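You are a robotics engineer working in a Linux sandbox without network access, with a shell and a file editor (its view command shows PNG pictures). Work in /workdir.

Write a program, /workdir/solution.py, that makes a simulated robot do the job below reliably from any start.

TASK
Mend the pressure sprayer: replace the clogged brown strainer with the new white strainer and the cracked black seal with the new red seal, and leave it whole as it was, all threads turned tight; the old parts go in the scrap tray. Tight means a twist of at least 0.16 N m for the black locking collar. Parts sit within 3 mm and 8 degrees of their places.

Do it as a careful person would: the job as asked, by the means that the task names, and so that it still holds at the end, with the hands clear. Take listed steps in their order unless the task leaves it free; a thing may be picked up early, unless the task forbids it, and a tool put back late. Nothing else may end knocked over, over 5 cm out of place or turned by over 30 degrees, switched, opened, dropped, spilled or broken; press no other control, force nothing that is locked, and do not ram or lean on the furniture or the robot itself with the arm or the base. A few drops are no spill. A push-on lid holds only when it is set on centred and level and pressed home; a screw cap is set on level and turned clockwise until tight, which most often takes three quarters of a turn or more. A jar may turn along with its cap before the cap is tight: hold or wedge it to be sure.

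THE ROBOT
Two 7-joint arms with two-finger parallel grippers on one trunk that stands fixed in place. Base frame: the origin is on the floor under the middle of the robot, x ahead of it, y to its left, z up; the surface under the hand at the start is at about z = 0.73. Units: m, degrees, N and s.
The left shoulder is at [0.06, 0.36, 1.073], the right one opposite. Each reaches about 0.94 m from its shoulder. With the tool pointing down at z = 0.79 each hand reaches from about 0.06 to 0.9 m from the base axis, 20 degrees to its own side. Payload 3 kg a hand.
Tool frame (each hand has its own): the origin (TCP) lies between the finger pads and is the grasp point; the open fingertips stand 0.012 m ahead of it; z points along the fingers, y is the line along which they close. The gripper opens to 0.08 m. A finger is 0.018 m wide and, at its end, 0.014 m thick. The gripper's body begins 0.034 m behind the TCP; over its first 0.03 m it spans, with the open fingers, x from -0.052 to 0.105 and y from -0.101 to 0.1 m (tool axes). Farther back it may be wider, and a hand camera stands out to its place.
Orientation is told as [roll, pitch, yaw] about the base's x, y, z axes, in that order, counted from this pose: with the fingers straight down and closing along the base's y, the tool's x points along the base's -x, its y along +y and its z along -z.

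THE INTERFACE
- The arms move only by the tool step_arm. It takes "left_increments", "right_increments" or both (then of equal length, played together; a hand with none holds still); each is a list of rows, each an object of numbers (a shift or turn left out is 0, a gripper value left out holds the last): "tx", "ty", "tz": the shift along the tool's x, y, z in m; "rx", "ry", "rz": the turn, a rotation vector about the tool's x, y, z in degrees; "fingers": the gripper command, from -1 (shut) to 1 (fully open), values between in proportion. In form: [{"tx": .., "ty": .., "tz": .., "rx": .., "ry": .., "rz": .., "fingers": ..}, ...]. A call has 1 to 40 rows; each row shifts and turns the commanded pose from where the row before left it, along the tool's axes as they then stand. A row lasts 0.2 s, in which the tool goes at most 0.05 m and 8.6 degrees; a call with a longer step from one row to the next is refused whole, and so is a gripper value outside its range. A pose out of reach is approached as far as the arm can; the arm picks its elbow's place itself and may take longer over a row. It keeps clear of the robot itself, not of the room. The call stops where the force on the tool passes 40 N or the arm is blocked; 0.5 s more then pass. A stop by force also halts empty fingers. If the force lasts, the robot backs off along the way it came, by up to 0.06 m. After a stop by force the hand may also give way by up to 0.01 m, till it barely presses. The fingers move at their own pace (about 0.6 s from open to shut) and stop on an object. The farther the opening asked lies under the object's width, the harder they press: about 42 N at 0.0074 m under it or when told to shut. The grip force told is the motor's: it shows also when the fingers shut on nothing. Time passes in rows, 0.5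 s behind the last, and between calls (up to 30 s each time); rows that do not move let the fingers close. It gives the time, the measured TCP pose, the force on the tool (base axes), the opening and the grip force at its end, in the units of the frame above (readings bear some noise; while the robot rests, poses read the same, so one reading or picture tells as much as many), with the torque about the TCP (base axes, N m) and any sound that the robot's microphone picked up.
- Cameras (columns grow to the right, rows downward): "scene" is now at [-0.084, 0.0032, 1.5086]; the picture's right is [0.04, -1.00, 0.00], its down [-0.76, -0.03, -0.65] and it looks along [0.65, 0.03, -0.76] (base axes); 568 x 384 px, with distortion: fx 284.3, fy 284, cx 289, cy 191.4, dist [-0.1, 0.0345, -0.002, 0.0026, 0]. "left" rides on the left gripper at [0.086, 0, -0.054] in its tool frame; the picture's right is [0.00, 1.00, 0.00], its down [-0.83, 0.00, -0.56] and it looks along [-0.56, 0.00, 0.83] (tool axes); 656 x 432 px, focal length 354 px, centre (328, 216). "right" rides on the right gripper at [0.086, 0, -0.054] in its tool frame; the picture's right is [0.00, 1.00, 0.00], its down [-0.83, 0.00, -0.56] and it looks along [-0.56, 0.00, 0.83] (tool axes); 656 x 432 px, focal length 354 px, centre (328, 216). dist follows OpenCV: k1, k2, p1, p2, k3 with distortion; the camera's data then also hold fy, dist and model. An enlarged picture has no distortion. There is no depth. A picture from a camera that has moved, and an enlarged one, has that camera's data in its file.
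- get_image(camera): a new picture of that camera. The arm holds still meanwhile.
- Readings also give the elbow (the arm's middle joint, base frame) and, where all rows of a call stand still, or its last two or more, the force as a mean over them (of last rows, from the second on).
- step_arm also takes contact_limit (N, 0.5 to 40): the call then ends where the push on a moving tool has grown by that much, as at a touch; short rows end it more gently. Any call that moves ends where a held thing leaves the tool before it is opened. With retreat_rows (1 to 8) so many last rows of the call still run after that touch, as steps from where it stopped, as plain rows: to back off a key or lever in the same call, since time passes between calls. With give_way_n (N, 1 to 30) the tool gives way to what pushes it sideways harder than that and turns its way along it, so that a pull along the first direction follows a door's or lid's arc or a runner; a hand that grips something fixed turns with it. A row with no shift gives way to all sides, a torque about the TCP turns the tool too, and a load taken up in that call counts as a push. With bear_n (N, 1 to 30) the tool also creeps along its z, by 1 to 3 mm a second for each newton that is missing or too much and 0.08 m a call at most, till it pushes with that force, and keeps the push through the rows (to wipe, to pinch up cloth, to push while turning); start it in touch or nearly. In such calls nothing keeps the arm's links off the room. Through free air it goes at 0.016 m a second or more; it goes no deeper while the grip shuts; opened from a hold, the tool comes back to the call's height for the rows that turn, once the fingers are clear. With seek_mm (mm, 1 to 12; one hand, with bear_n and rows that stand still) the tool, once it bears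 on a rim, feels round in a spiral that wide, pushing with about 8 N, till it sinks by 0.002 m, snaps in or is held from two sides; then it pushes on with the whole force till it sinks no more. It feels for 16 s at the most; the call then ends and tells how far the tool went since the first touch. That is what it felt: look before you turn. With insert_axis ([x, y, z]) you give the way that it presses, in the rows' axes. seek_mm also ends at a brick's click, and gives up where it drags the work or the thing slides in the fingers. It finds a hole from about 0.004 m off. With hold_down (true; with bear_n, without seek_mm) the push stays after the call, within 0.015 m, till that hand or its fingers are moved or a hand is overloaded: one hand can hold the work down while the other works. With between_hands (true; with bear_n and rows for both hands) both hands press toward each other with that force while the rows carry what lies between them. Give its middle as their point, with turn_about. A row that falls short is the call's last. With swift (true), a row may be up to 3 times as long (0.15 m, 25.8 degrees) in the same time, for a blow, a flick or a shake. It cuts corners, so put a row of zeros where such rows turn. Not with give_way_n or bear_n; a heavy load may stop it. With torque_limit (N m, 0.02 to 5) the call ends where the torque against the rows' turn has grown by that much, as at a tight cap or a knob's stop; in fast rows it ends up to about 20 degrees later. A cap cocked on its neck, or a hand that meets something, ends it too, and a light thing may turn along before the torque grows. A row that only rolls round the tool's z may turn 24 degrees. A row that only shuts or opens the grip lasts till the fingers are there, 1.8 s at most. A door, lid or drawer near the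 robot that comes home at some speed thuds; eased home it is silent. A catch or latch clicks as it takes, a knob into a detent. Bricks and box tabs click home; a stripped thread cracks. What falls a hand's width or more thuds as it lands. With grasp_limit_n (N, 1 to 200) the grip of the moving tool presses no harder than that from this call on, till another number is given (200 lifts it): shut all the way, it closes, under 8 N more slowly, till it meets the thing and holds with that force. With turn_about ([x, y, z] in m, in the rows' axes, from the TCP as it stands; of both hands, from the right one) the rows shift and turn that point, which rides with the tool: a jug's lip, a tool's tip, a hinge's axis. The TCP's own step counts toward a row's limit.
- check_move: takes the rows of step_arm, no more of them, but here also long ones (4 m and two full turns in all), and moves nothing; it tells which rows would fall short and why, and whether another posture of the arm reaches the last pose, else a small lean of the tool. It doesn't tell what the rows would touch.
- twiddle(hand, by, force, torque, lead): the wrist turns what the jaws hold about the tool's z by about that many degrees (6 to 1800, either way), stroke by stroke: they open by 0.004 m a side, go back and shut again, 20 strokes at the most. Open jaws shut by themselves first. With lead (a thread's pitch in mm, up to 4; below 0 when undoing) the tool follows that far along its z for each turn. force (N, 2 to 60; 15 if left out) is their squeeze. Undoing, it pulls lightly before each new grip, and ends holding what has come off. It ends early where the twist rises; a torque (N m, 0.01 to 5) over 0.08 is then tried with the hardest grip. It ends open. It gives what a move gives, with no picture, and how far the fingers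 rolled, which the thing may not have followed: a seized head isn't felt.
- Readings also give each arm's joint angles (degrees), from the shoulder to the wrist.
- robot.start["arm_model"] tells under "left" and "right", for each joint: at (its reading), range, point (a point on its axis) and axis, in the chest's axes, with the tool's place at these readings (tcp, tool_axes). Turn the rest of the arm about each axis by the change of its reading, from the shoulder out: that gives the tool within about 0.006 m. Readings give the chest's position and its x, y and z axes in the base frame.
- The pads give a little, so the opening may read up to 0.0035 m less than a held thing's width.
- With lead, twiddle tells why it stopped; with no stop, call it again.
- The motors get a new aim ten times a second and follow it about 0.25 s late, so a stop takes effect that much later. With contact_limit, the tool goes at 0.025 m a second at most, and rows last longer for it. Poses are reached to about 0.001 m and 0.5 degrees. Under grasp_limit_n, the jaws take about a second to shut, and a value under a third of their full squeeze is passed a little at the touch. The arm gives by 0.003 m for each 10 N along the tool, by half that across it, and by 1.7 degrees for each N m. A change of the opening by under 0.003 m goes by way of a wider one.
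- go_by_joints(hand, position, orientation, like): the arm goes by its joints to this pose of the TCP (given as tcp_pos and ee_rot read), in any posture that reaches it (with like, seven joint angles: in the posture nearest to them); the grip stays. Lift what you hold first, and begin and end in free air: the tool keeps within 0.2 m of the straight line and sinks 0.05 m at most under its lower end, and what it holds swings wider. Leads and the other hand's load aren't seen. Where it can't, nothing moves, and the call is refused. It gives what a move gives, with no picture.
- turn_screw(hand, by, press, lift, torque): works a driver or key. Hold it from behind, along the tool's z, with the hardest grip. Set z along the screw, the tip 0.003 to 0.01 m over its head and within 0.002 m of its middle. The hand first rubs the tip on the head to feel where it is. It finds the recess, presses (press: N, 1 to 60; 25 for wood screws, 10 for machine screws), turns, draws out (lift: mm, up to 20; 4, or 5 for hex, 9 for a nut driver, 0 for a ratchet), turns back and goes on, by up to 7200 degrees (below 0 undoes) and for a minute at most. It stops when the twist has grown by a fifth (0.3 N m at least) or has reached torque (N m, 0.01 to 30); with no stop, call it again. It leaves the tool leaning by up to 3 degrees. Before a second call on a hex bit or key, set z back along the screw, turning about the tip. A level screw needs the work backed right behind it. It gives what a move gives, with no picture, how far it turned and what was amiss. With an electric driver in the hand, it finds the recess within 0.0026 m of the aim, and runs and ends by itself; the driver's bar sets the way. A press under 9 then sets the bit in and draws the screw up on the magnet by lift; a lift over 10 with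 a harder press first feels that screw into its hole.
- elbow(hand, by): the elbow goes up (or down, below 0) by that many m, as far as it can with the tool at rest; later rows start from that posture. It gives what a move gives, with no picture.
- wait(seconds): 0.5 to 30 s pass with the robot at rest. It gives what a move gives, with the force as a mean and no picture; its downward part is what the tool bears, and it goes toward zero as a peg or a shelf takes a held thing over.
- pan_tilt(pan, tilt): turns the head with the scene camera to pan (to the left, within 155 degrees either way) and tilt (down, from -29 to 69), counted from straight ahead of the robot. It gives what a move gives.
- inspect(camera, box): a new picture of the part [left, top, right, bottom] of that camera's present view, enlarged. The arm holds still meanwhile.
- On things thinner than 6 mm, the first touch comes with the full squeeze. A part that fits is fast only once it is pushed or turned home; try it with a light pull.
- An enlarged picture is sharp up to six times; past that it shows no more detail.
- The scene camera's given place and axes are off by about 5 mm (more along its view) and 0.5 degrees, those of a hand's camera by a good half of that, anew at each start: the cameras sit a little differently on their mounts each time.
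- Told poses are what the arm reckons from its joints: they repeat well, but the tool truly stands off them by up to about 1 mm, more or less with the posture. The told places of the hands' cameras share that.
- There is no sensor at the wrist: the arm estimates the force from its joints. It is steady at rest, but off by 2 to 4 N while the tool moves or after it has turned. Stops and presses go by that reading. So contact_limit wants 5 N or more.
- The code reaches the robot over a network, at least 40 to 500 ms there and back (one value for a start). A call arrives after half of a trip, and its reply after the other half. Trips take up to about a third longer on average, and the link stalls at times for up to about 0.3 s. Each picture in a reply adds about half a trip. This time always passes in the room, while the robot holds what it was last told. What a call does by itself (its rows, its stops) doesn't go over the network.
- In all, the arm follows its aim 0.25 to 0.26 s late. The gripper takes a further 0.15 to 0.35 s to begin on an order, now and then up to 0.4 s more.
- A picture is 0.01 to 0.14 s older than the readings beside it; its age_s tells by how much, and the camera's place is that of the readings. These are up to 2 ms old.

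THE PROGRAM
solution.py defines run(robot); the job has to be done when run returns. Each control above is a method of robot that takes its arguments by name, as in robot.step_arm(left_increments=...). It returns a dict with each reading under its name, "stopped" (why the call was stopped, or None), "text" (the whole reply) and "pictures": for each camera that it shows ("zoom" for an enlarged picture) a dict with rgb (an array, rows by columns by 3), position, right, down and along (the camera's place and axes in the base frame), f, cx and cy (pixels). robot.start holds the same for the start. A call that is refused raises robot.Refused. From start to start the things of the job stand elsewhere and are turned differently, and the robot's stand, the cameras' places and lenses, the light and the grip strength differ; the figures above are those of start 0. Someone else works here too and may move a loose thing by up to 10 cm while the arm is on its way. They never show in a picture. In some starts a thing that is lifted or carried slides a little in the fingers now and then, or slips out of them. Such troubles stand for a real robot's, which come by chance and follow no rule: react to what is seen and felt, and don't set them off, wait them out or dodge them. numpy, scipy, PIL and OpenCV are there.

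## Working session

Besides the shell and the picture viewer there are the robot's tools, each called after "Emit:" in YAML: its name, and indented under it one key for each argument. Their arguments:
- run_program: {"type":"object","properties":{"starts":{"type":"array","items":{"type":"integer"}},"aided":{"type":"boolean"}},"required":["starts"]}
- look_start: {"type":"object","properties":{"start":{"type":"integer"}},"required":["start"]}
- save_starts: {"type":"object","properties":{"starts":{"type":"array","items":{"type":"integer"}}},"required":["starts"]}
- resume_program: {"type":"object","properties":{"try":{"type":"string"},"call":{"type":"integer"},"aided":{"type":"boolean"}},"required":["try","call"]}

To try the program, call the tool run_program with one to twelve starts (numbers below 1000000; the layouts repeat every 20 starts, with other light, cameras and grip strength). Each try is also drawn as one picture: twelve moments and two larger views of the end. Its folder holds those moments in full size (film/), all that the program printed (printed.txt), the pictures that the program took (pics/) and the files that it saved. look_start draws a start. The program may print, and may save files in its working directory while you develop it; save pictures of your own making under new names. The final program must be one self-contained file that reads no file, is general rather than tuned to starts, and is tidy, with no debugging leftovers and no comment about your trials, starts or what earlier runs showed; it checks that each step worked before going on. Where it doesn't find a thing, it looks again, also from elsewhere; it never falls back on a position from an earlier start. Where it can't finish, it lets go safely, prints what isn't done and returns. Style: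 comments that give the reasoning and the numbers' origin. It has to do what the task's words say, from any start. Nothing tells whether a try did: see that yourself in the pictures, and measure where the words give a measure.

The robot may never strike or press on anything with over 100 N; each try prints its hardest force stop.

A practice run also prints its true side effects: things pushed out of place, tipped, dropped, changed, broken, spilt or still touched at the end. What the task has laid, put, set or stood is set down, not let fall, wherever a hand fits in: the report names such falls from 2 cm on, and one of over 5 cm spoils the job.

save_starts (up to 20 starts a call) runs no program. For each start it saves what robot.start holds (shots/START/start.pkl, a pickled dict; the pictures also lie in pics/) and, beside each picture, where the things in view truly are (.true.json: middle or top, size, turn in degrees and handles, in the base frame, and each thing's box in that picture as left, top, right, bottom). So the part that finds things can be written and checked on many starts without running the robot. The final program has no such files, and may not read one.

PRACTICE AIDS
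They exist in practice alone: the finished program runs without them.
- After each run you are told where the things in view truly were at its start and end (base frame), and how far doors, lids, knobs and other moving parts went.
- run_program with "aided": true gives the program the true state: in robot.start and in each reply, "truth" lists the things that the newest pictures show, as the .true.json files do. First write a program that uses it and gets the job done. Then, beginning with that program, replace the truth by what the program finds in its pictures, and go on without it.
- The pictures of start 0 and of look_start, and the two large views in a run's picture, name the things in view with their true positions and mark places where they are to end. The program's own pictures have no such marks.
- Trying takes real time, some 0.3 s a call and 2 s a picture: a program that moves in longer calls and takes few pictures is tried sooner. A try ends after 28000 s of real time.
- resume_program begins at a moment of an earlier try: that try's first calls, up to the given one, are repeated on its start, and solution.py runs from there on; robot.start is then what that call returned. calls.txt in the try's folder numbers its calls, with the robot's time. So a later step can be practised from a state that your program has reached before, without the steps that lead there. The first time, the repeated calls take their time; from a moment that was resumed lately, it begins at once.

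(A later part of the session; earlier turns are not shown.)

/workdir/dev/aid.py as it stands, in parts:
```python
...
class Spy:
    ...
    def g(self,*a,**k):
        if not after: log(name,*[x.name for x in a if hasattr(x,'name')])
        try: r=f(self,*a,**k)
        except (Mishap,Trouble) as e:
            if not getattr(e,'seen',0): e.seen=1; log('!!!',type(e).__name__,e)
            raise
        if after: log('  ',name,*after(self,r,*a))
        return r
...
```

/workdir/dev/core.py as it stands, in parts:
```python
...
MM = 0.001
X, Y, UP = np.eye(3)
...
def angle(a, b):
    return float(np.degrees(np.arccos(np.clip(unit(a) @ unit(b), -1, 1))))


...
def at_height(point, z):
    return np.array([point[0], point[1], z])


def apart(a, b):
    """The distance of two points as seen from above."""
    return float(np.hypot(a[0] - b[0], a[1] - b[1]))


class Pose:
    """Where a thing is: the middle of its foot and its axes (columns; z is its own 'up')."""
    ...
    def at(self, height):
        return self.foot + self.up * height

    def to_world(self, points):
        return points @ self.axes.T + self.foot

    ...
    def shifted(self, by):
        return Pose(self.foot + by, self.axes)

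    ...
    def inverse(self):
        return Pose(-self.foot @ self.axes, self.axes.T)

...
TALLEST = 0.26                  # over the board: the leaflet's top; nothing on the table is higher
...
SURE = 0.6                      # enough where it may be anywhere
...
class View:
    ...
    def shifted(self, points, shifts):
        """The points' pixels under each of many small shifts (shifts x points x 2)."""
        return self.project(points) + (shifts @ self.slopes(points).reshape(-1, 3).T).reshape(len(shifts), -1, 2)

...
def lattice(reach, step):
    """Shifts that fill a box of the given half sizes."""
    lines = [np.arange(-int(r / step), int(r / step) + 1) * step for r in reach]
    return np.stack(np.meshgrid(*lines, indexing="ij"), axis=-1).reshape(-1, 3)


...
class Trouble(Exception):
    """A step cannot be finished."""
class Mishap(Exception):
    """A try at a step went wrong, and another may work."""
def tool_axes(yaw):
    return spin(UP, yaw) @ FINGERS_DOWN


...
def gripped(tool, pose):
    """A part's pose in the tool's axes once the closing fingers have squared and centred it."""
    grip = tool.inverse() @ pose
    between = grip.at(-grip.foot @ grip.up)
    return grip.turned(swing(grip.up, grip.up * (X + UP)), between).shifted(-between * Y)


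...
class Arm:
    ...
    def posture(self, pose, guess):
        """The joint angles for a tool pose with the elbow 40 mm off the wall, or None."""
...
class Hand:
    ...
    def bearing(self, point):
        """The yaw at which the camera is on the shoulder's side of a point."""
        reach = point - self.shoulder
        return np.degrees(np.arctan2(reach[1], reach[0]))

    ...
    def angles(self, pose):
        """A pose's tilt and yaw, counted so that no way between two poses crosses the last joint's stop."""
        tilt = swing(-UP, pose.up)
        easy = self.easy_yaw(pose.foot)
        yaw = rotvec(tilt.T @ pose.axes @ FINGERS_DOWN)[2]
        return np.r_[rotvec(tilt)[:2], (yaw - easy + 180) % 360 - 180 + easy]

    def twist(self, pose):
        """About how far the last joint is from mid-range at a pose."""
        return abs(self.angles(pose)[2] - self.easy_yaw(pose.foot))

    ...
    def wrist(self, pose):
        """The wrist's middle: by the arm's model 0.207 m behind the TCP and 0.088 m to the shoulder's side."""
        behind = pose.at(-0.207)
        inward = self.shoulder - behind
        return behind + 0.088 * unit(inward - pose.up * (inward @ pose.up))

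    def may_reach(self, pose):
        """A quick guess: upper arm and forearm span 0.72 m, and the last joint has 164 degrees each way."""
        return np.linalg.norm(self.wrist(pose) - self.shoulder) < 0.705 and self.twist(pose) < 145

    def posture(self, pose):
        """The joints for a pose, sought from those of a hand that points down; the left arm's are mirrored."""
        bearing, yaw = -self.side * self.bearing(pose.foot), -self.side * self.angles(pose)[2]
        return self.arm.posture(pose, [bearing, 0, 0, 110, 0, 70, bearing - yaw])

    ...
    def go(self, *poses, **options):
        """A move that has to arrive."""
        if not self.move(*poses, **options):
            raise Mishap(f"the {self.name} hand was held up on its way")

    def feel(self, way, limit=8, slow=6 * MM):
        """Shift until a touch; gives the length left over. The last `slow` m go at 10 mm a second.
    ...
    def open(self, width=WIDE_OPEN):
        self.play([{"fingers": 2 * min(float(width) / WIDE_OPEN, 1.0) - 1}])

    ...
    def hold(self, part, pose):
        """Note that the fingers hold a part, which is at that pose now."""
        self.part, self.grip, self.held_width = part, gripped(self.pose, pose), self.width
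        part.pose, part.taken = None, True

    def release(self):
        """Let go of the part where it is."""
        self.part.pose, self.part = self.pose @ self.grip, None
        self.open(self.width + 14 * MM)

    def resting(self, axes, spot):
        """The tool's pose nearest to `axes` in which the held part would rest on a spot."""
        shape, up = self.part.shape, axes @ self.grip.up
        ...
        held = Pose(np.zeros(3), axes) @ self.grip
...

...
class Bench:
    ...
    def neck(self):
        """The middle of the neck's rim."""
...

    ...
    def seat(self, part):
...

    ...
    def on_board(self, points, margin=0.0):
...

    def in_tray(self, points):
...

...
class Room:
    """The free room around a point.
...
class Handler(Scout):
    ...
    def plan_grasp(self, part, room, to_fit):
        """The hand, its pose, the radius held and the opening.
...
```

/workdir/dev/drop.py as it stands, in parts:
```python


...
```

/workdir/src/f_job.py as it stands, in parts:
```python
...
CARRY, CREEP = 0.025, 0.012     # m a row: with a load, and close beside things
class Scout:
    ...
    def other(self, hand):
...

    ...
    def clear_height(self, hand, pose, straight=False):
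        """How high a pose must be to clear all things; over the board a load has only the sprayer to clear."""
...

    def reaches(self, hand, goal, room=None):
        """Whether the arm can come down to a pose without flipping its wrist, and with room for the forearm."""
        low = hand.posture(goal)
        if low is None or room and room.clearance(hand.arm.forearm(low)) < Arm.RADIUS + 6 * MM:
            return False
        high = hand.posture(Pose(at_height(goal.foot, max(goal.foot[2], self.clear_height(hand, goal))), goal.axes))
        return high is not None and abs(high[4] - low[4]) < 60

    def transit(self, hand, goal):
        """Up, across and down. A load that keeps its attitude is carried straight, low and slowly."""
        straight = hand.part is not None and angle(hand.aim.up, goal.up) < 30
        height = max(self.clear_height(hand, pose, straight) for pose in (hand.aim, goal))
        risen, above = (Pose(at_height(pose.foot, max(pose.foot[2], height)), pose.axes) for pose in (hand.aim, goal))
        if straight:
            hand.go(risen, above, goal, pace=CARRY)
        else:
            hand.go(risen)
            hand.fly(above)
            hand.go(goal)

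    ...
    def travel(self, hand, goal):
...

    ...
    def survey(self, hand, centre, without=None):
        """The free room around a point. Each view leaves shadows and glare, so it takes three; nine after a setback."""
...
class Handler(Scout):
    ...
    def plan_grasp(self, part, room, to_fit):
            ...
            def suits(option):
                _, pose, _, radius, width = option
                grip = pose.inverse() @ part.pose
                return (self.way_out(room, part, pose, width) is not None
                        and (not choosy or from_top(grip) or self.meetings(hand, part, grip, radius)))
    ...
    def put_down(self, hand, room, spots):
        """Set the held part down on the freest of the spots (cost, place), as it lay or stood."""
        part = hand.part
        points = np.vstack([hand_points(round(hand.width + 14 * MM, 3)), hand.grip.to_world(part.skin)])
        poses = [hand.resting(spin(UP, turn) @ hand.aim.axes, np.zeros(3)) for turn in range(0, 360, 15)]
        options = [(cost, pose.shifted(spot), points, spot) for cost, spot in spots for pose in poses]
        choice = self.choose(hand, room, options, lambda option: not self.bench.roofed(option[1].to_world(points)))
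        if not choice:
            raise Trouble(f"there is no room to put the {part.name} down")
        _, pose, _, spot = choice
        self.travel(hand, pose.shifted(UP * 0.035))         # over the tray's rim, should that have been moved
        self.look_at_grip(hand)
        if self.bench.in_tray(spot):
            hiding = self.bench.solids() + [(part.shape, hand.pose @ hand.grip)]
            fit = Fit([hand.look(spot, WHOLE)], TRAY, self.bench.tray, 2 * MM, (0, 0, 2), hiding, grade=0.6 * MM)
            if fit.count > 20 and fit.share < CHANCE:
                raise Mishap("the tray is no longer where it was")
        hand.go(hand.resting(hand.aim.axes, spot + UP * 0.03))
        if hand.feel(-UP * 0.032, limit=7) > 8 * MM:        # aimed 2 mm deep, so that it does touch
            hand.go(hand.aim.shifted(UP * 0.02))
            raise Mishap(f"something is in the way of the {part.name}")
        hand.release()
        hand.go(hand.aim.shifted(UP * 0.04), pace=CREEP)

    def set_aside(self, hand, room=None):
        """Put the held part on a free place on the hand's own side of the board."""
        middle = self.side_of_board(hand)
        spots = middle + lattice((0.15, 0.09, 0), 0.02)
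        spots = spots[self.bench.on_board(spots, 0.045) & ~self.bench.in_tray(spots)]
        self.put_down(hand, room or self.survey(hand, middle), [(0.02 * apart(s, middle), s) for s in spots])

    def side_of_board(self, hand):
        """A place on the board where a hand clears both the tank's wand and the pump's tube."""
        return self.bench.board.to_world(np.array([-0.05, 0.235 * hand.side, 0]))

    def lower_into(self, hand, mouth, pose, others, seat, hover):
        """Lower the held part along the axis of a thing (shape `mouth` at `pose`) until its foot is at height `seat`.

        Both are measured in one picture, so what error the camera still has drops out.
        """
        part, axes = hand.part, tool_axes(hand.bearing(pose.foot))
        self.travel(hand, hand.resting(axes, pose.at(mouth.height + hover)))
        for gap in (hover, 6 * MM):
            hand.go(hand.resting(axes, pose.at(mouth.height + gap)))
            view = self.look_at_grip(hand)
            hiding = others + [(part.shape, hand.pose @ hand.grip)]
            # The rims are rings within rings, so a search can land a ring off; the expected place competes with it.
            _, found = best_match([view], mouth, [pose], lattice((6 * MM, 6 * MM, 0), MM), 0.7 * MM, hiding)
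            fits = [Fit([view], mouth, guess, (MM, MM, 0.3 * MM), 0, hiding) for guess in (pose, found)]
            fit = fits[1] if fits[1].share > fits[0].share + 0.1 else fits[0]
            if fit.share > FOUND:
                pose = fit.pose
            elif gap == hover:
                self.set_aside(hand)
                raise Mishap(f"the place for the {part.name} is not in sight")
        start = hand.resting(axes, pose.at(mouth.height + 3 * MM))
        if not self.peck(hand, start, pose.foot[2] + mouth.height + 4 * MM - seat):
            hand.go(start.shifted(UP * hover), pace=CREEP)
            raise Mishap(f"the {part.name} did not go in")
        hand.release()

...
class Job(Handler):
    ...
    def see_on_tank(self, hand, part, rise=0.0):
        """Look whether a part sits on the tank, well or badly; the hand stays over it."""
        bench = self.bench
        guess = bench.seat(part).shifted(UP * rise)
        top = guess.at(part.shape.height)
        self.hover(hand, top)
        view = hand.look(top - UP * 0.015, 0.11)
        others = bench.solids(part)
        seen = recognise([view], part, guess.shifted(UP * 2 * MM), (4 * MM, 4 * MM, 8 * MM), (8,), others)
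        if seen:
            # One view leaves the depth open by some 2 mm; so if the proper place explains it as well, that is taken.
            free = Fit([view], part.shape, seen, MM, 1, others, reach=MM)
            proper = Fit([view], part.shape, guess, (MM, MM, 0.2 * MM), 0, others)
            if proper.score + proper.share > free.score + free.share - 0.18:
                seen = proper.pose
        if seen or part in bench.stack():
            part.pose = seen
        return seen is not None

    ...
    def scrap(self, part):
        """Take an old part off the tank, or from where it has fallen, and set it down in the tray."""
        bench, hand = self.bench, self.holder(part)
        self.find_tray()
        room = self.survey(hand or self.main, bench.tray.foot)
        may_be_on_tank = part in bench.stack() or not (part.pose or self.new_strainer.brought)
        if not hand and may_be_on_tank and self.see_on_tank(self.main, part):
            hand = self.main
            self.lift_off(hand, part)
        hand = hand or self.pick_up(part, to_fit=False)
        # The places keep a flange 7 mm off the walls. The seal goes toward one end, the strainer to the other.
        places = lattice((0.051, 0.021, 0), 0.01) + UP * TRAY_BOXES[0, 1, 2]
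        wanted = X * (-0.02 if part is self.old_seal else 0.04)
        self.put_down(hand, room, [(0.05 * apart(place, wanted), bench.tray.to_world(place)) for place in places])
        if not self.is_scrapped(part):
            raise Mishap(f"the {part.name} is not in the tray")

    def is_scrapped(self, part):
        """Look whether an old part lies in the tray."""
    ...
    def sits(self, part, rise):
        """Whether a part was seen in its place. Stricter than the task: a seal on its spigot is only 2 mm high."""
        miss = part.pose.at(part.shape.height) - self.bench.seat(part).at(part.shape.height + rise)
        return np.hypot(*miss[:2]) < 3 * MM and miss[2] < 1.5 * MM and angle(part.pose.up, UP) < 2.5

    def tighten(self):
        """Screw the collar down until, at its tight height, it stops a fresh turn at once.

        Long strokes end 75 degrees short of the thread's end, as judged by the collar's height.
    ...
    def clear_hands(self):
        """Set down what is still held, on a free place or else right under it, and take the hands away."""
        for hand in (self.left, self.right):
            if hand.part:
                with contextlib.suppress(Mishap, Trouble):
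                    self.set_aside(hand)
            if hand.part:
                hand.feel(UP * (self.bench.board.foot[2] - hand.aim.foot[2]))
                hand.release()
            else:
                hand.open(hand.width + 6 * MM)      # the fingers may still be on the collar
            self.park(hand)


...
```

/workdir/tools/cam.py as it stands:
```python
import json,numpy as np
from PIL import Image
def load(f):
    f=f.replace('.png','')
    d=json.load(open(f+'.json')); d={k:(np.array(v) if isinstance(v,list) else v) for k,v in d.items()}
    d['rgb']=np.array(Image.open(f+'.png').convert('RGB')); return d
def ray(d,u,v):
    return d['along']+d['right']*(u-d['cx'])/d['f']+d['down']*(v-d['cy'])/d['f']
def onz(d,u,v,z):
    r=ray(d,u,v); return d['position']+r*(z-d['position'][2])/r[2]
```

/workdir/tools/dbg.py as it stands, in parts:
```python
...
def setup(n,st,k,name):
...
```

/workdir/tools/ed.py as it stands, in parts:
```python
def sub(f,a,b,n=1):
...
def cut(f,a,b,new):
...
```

```bash
cd /workdir && cp -r src /tmp/src_024 && cd tools && python3 - <<'EOF'
from ed import *
sub(D,'''        """A quick guess: upper arm and forearm span 0.72 m, and the last joint has 164 degrees each way."""
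        return np.linalg.norm(self.wrist(pose) - self.shoulder) < 0.705 and self.twist(pose) < 145
''','''        """A quick guess whether the hand can come down to a pose.

        Upper arm and forearm span 0.21 to 0.72 m, and the last joint has 164 degrees each way.
        """
        span = self.wrist(pose) - self.shoulder
        least = at_height(span, max(span[2], 0))        # on its way down the wrist passes the shoulder
        return np.linalg.norm(least) > 0.24 and np.linalg.norm(span) < 0.705 and self.twist(pose) < 145
''')
sub(F,'''    def reaches(self, hand, goal, room=None):
''','''    def crossing(self, hand, goal, straight=False):
        """The poses over the hand and over a goal between which the way is clear."""
        height = max(self.clear_height(hand, pose, straight) for pose in (hand.aim, goal))
        return [Pose(at_height(pose.foot, max(pose.foot[2], height)), pose.axes) for pose in (hand.aim, goal)]

    def reaches(self, hand, goal, room=None):
''')
sub(F,'''        high = hand.posture(Pose(at_height(goal.foot, max(goal.foot[2], self.clear_height(hand, goal))), goal.axes))
''','''        high = hand.posture(self.crossing(hand, goal)[1])
''')
sub(F,'''        height = max(self.clear_height(hand, pose, straight) for pose in (hand.aim, goal))
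        risen, above = (Pose(at_height(pose.foot, max(pose.foot[2], height)), pose.axes) for pose in (hand.aim, goal))
''','''        risen, above = self.crossing(hand, goal, straight)
''')
sub(F,'''                grip = pose.inverse() @ part.pose
''','''                grip = gripped(pose, part.pose)
''')
sub(F,'''        """Set the held part down on the freest of the spots (cost, place), as it lay or stood."""
''','''        """Set the held part down as it lay or stood, on the freest of the spots (cost, place); False if none is."""
''')
sub(F,'''        if not choice:
            raise Trouble(f"there is no room to put the {part.name} down")
''','''        if not choice:
            return False
''')
cut(F,'''        hand.go(hand.aim.shifted(UP * 0.04), pace=CREEP)

    def set_aside''','''    def lower_into''','''        hand.go(hand.aim.shifted(UP * 0.04), pace=CREEP)
        return True

    def set_aside(self, hand, room=None):
        """Put the held part on a free place on the board, on the hand's own side (the given room) if there is one."""
        for owner, known in ((hand, room), (self.other(hand), None)):
            middle = self.side_of_board(owner)
            spots = middle + lattice((0.15, 0.13, 0), 0.02)
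            spots = spots[self.bench.on_board(spots, 0.045) & ~self.bench.in_tray(spots)]
            if self.put_down(hand, known or self.survey(hand, middle), [(0.02 * apart(s, middle), s) for s in spots]):
                return
        raise Mishap(f"there is no room to put the {hand.part.name} down")

    def side_of_board(self, hand):
        """A place on the board where a hand clears both the tank's wand and the pump's tube."""
        return self.bench.board.to_world(np.array([-0.05, 0.235 * hand.side, 0]))

''')
sub(F,'''        self.put_down(hand, room, [(0.05 * apart(place, wanted), bench.tray.to_world(place)) for place in places])
        if not self.is_scrapped(part):
''','''        spots = [(0.05 * apart(place, wanted), bench.tray.to_world(place)) for place in places]
        if not (self.put_down(hand, room, spots) and self.is_scrapped(part)):
''')
sub(F,'''            if proper.score + proper.share > free.score + free.share - 0.18:
                seen = proper.pose
''','''            if max(free.share, proper.share) < SURE:        # the bare neck's rings pass for half a white strainer
                seen = None
            elif proper.score + proper.share > free.score + free.share - 0.18:
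                seen = proper.pose
''')
sub(F,'''        """Whether a part was seen in its place. Stricter than the task: a seal on its spigot is only 2 mm high."""
        miss = part.pose.at(part.shape.height) - self.bench.seat(part).at(part.shape.height + rise)
        return np.hypot(*miss[:2]) < 3 * MM and miss[2] < 1.5 * MM and angle(part.pose.up, UP) < 2.5
''','''        """Whether a part was seen in its place.

        Stricter than the task: a seal on its spigot is only 2 mm high. Over a missing part it is 8 mm low, or more.
        """
        miss = part.pose.at(part.shape.height) - self.bench.seat(part).at(part.shape.height + rise)
        return np.hypot(*miss[:2]) < 3 * MM and -6 * MM < miss[2] < 1.5 * MM and angle(part.pose.up, UP) < 2.5
''')
cut(F,'''        """Set down what is still held, on a free''','''            else:
                hand.open(hand.width + 6 * MM)''','''        """Set down what is still held, on a free place or else by touch, and take the hands away."""
        for hand in (self.left, self.right):
            if hand.part and self.setbacks < 2:
                self.set_aside(hand)
            elif hand.part:
                spot = self.side_of_board(hand) + X * 0.05      # in reach however near the board stands
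                self.travel(hand, hand.resting(tool_axes(hand.bearing(spot)), spot + UP * TALLEST))
                hand.feel(-UP * TALLEST)
                hand.release()
''')
EOF
cd ..; grep -n contextlib src/*.py; sed -n '/def clear_hands/,/^def run/p' src/f_job.py; sed -n '/def put_down/,/def lower_into/p' src/f_job.py | tail -28; awk 'length>120' src/*.py; cat tools/ed.py
```

```text
src/a_head.py:10:import contextlib
    def clear_hands(self):
        """Set down what is still held, on a free place or else by touch, and take the hands away."""
        for hand in (self.left, self.right):
            if hand.part and self.setbacks < 2:
                self.set_aside(hand)
            elif hand.part:
                spot = self.side_of_board(hand) + X * 0.05      # in reach however near the board stands
                self.travel(hand, hand.resting(tool_axes(hand.bearing(spot)), spot + UP * TALLEST))
                hand.feel(-UP * TALLEST)
                hand.release()
            else:
                hand.open(hand.width + 6 * MM)      # the fingers may still be on the collar
            self.park(hand)


def run(robot):
        if self.bench.in_tray(spot):
            hiding = self.bench.solids() + [(part.shape, hand.pose @ hand.grip)]
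            fit = Fit([hand.look(spot, WHOLE)], TRAY, self.bench.tray, 2 * MM, (0, 0, 2), hiding, grade=0.6 * MM)
            if fit.count > 20 and fit.share < CHANCE:
                raise Mishap("the tray is no longer where it was")
        hand.go(hand.resting(hand.aim.axes, spot + UP * 0.03))
        if hand.feel(-UP * 0.032, limit=7) > 8 * MM:        # aimed 2 mm deep, so that it does touch
            hand.go(hand.aim.shifted(UP * 0.02))
            raise Mishap(f"something is in the way of the {part.name}")
        hand.release()
        hand.go(hand.aim.shifted(UP * 0.04), pace=CREEP)
        return True

    def set_aside(self, hand, room=None):
        """Put the held part on a free place on the board, on the hand's own side (the given room) if there is one."""
        for owner, known in ((hand, room), (self.other(hand), None)):
            middle = self.side_of_board(owner)
            spots = middle + lattice((0.15, 0.13, 0), 0.02)
            spots = spots[self.bench.on_board(spots, 0.045) & ~self.bench.in_tray(spots)]
            if self.put_down(hand, known or self.survey(hand, middle), [(0.02 * apart(s, middle), s) for s in spots]):
                return
        raise Mishap(f"there is no room to put the {hand.part.name} down")

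    def side_of_board(self, hand):
        """A place on the board where a hand clears both the tank's wand and the pump's tube."""
        return self.bench.board.to_world(np.array([-0.05, 0.235 * hand.side, 0]))

    def lower_into(self, hand, mouth, pose, others, seat, hover):
def sub(f,a,b,n=1):
    p='/workdir/'+f; s=open(p).read(); assert s.count(a)>=1 and (n==0 or s.count(a)==n),(f,s.count(a),a[:70]); open(p,'w').write(s.replace(a,b))
def cut(f,a,b,new):
    p='/workdir/'+f; s=open(p).read(); i=s.index(a); j=s.index(b,i+1) if b else len(s); open(p,'w').write(s[:i]+new+s[j:])
A,B,C,D,E,F=['src/%s.py'%n for n in 'a_head b_shapes c_vision d_hands e_bench f_job'.split()]
```

```bash
cd /workdir/tools && python3 - <<'EOF'
from ed import *
sub(A,'import contextlib\n','')
sub(F,'''                hand.feel(-UP * TALLEST)
                hand.release()
''','''                if hand.feel(-UP * TALLEST) > 8 * MM and not hand.stopped:
                    raise Mishap(f"the {hand.part.name} could not be lowered")
                hand.release()
''')
EOF
cd ..; ./py - <<'EOF'
from dbg import *
R,J,p,m=setup(24,78,137,'pump')
B=J.bench
room=Room(B,m.views,p.pose.to_world(p.shape.middle),p)
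J.setbacks=3
t0=time.time(); h,g,r,w=J.plan_grasp(p,room,True); print(h.name,h.angles(g),(g.foot-B.board.foot)/MM,r,w,time.time()-t0)
# the old, bad grip: can it be put down now?
h=J.left; ax=Rotation.from_rotvec([7.66,15.53,0],degrees=True).as_matrix()@tool_axes(-145.88); h.pose=h.aim=Pose(B.board.foot+np.array([108.1,28.66,24.82])*MM,ax); h.width=.0286; h.hold(p,p.pose)
m=R[141]; middle=J.side_of_board(h); room=Room(B,m.views,middle)
class Stop(Exception): pass
def tr(hand,goal): print('goal',hand.angles(goal),(goal.foot-B.board.foot)/MM,time.time()-t0); raise Stop
J.travel=tr; t0=time.time()
try: J.set_aside(h,room)
except Stop: pass
# nominal collar, start 77
R,J,p,m=setup(24,77,29,'collar'); B=J.bench; h=J.left; h.pose=h.aim=Pose(B.neck.foot+UP*.1,tool_axes(0)); h.width=.056; h.hold(p,Pose(h.pose.foot-UP*.036))
room=Room(B,m.views,J.side_of_board(h)); J.travel=tr; t0=time.time()
try: J.set_aside(h,room)
except Stop: pass
EOF
./py tools/nominal.py
```

```text
left [   7.66   15.53 -145.88] [93.27 25.33 24.82] 0.0135 0.049 22.917105674743652
goal [   2.39   16.49 -127.12] [77.79 95.82 64.4 ] 0.45580434799194336
goal [  0.   0. -45.] [-10.19 234.96  71.  ] 0.6619601249694824
 0 | r  0 T p9 c30 up 3s | r  0 T p9 c16 up 2s | l  0 T p9 c16 up 3s | l  0 T p9 c67 up 4s 
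 1 | l 20 T p9 c17 up 3s | r  0 T p9 c16 up 3s | l  0 T p9 c16 up 3s | l  0 T p9 c67 up 4s 
 2 | r  0 T p9 c51 up 4s | r 10 T p9 c14 up 1s | l  0 T p9 c16 up 3s | l  0 T p9 c67 up 4s 
 3 | r  0 T p9 c40 up 4s | r  0 T p9 c18 up 2s | l  0 T p9 c16 up 3s | l  0 T p9 c67 up 4s 
 4 | l  0 T p9 c21 up 3s | r  0 T p9 c13 up 2s | l  0 T p9 c16 up 3s | l  0 T p9 c67 up 5s 
 5 | r  0 T p9 c45 up 4s | r 10 T p9 c20 up 2s | l  0 T p9 c16 up 3s | l  0 T p9 c74 up 4s 
 6 | r  0 T p9 c53 up 4s | r  0 T p9 c18 up 2s | l  0 T p9 c16 up 3s | l  0 T p9 c67 up 4s 
 7 | -- | r  0 T p9 c16 up 2s | l  0 T p9 c16 up 3s | l  0 T p9 c67 up 4s 
 8 | l 15 T p9 c14 up 3s | r  0 T p9 c15 up 2s | l  0 T p9 c16 up 3s | l  0 T p9 c67 up 4s 
 9 | l  0 T p9 c16 up 4s | r  0 T p9 c16 up 2s | l  0 T p9 c16 up 4s | l  0 T p9 c67 up 4s 
10 | r  0 T p9 c20 up 4s | r  0 T p9 c16 up 2s | l  0 T p9 c16 up 3s | l  0 T p9 c67 up 4s 
11 | l  0 T p9 c26 up 4s | l 20 T p9 c17 up 2s | l  0 T p9 c16 up 3s | l 10 T p9 c19 up 3s 
12 | r  0 T p9 c34 up 4s | l 10 T p9 c21 up 2s | l  0 T p9 c16 up 3s | l  0 T p9 c67 up 4s 
13 | l  0 T p9 c37 up 4s | l 10 T p9 c15 up 2s | l  0 T p9 c16 up 3s | l  0 T p9 c67 up 4s 
14 | r  0 T p9 c16 up 4s | r  0 T p9 c10 up 2s | l  0 T p9 c16 up 3s | l 10 T p9 c44 up 4s 
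15 | -- | l 10 T p9 c20 up 2s | l  0 T p9 c16 up 3s | l  0 T p9 c67 up 4s 
16 | r  0 T p9 c24 up 4s | r  0 T p9 c23 up 3s | l  0 T p9 c16 up 3s | l 10 T p9 c19 up 4s 
17 | r  0 T p9 c39 up 4s | r  0 T p9 c30 up 2s | l  0 T p9 c16 up 3s | l 10 T p9 c19 up 4s 
18 | l  0 T p9 c16 up 3s | r  0 T p9 c16 up 2s | l  0 T p9 c16 up 3s | l 10 T p9 c19 up 3s 
19 | l  5 T p9 c14 up 3s | r  0 T p9 c25 up 2s | l  0 T p9 c16 up 3s | l  0 T p9 c67 up 4s 
```

```bash
cd /workdir && ./mk dev/drop.py
```

```text
2103 /workdir/solution.py
```

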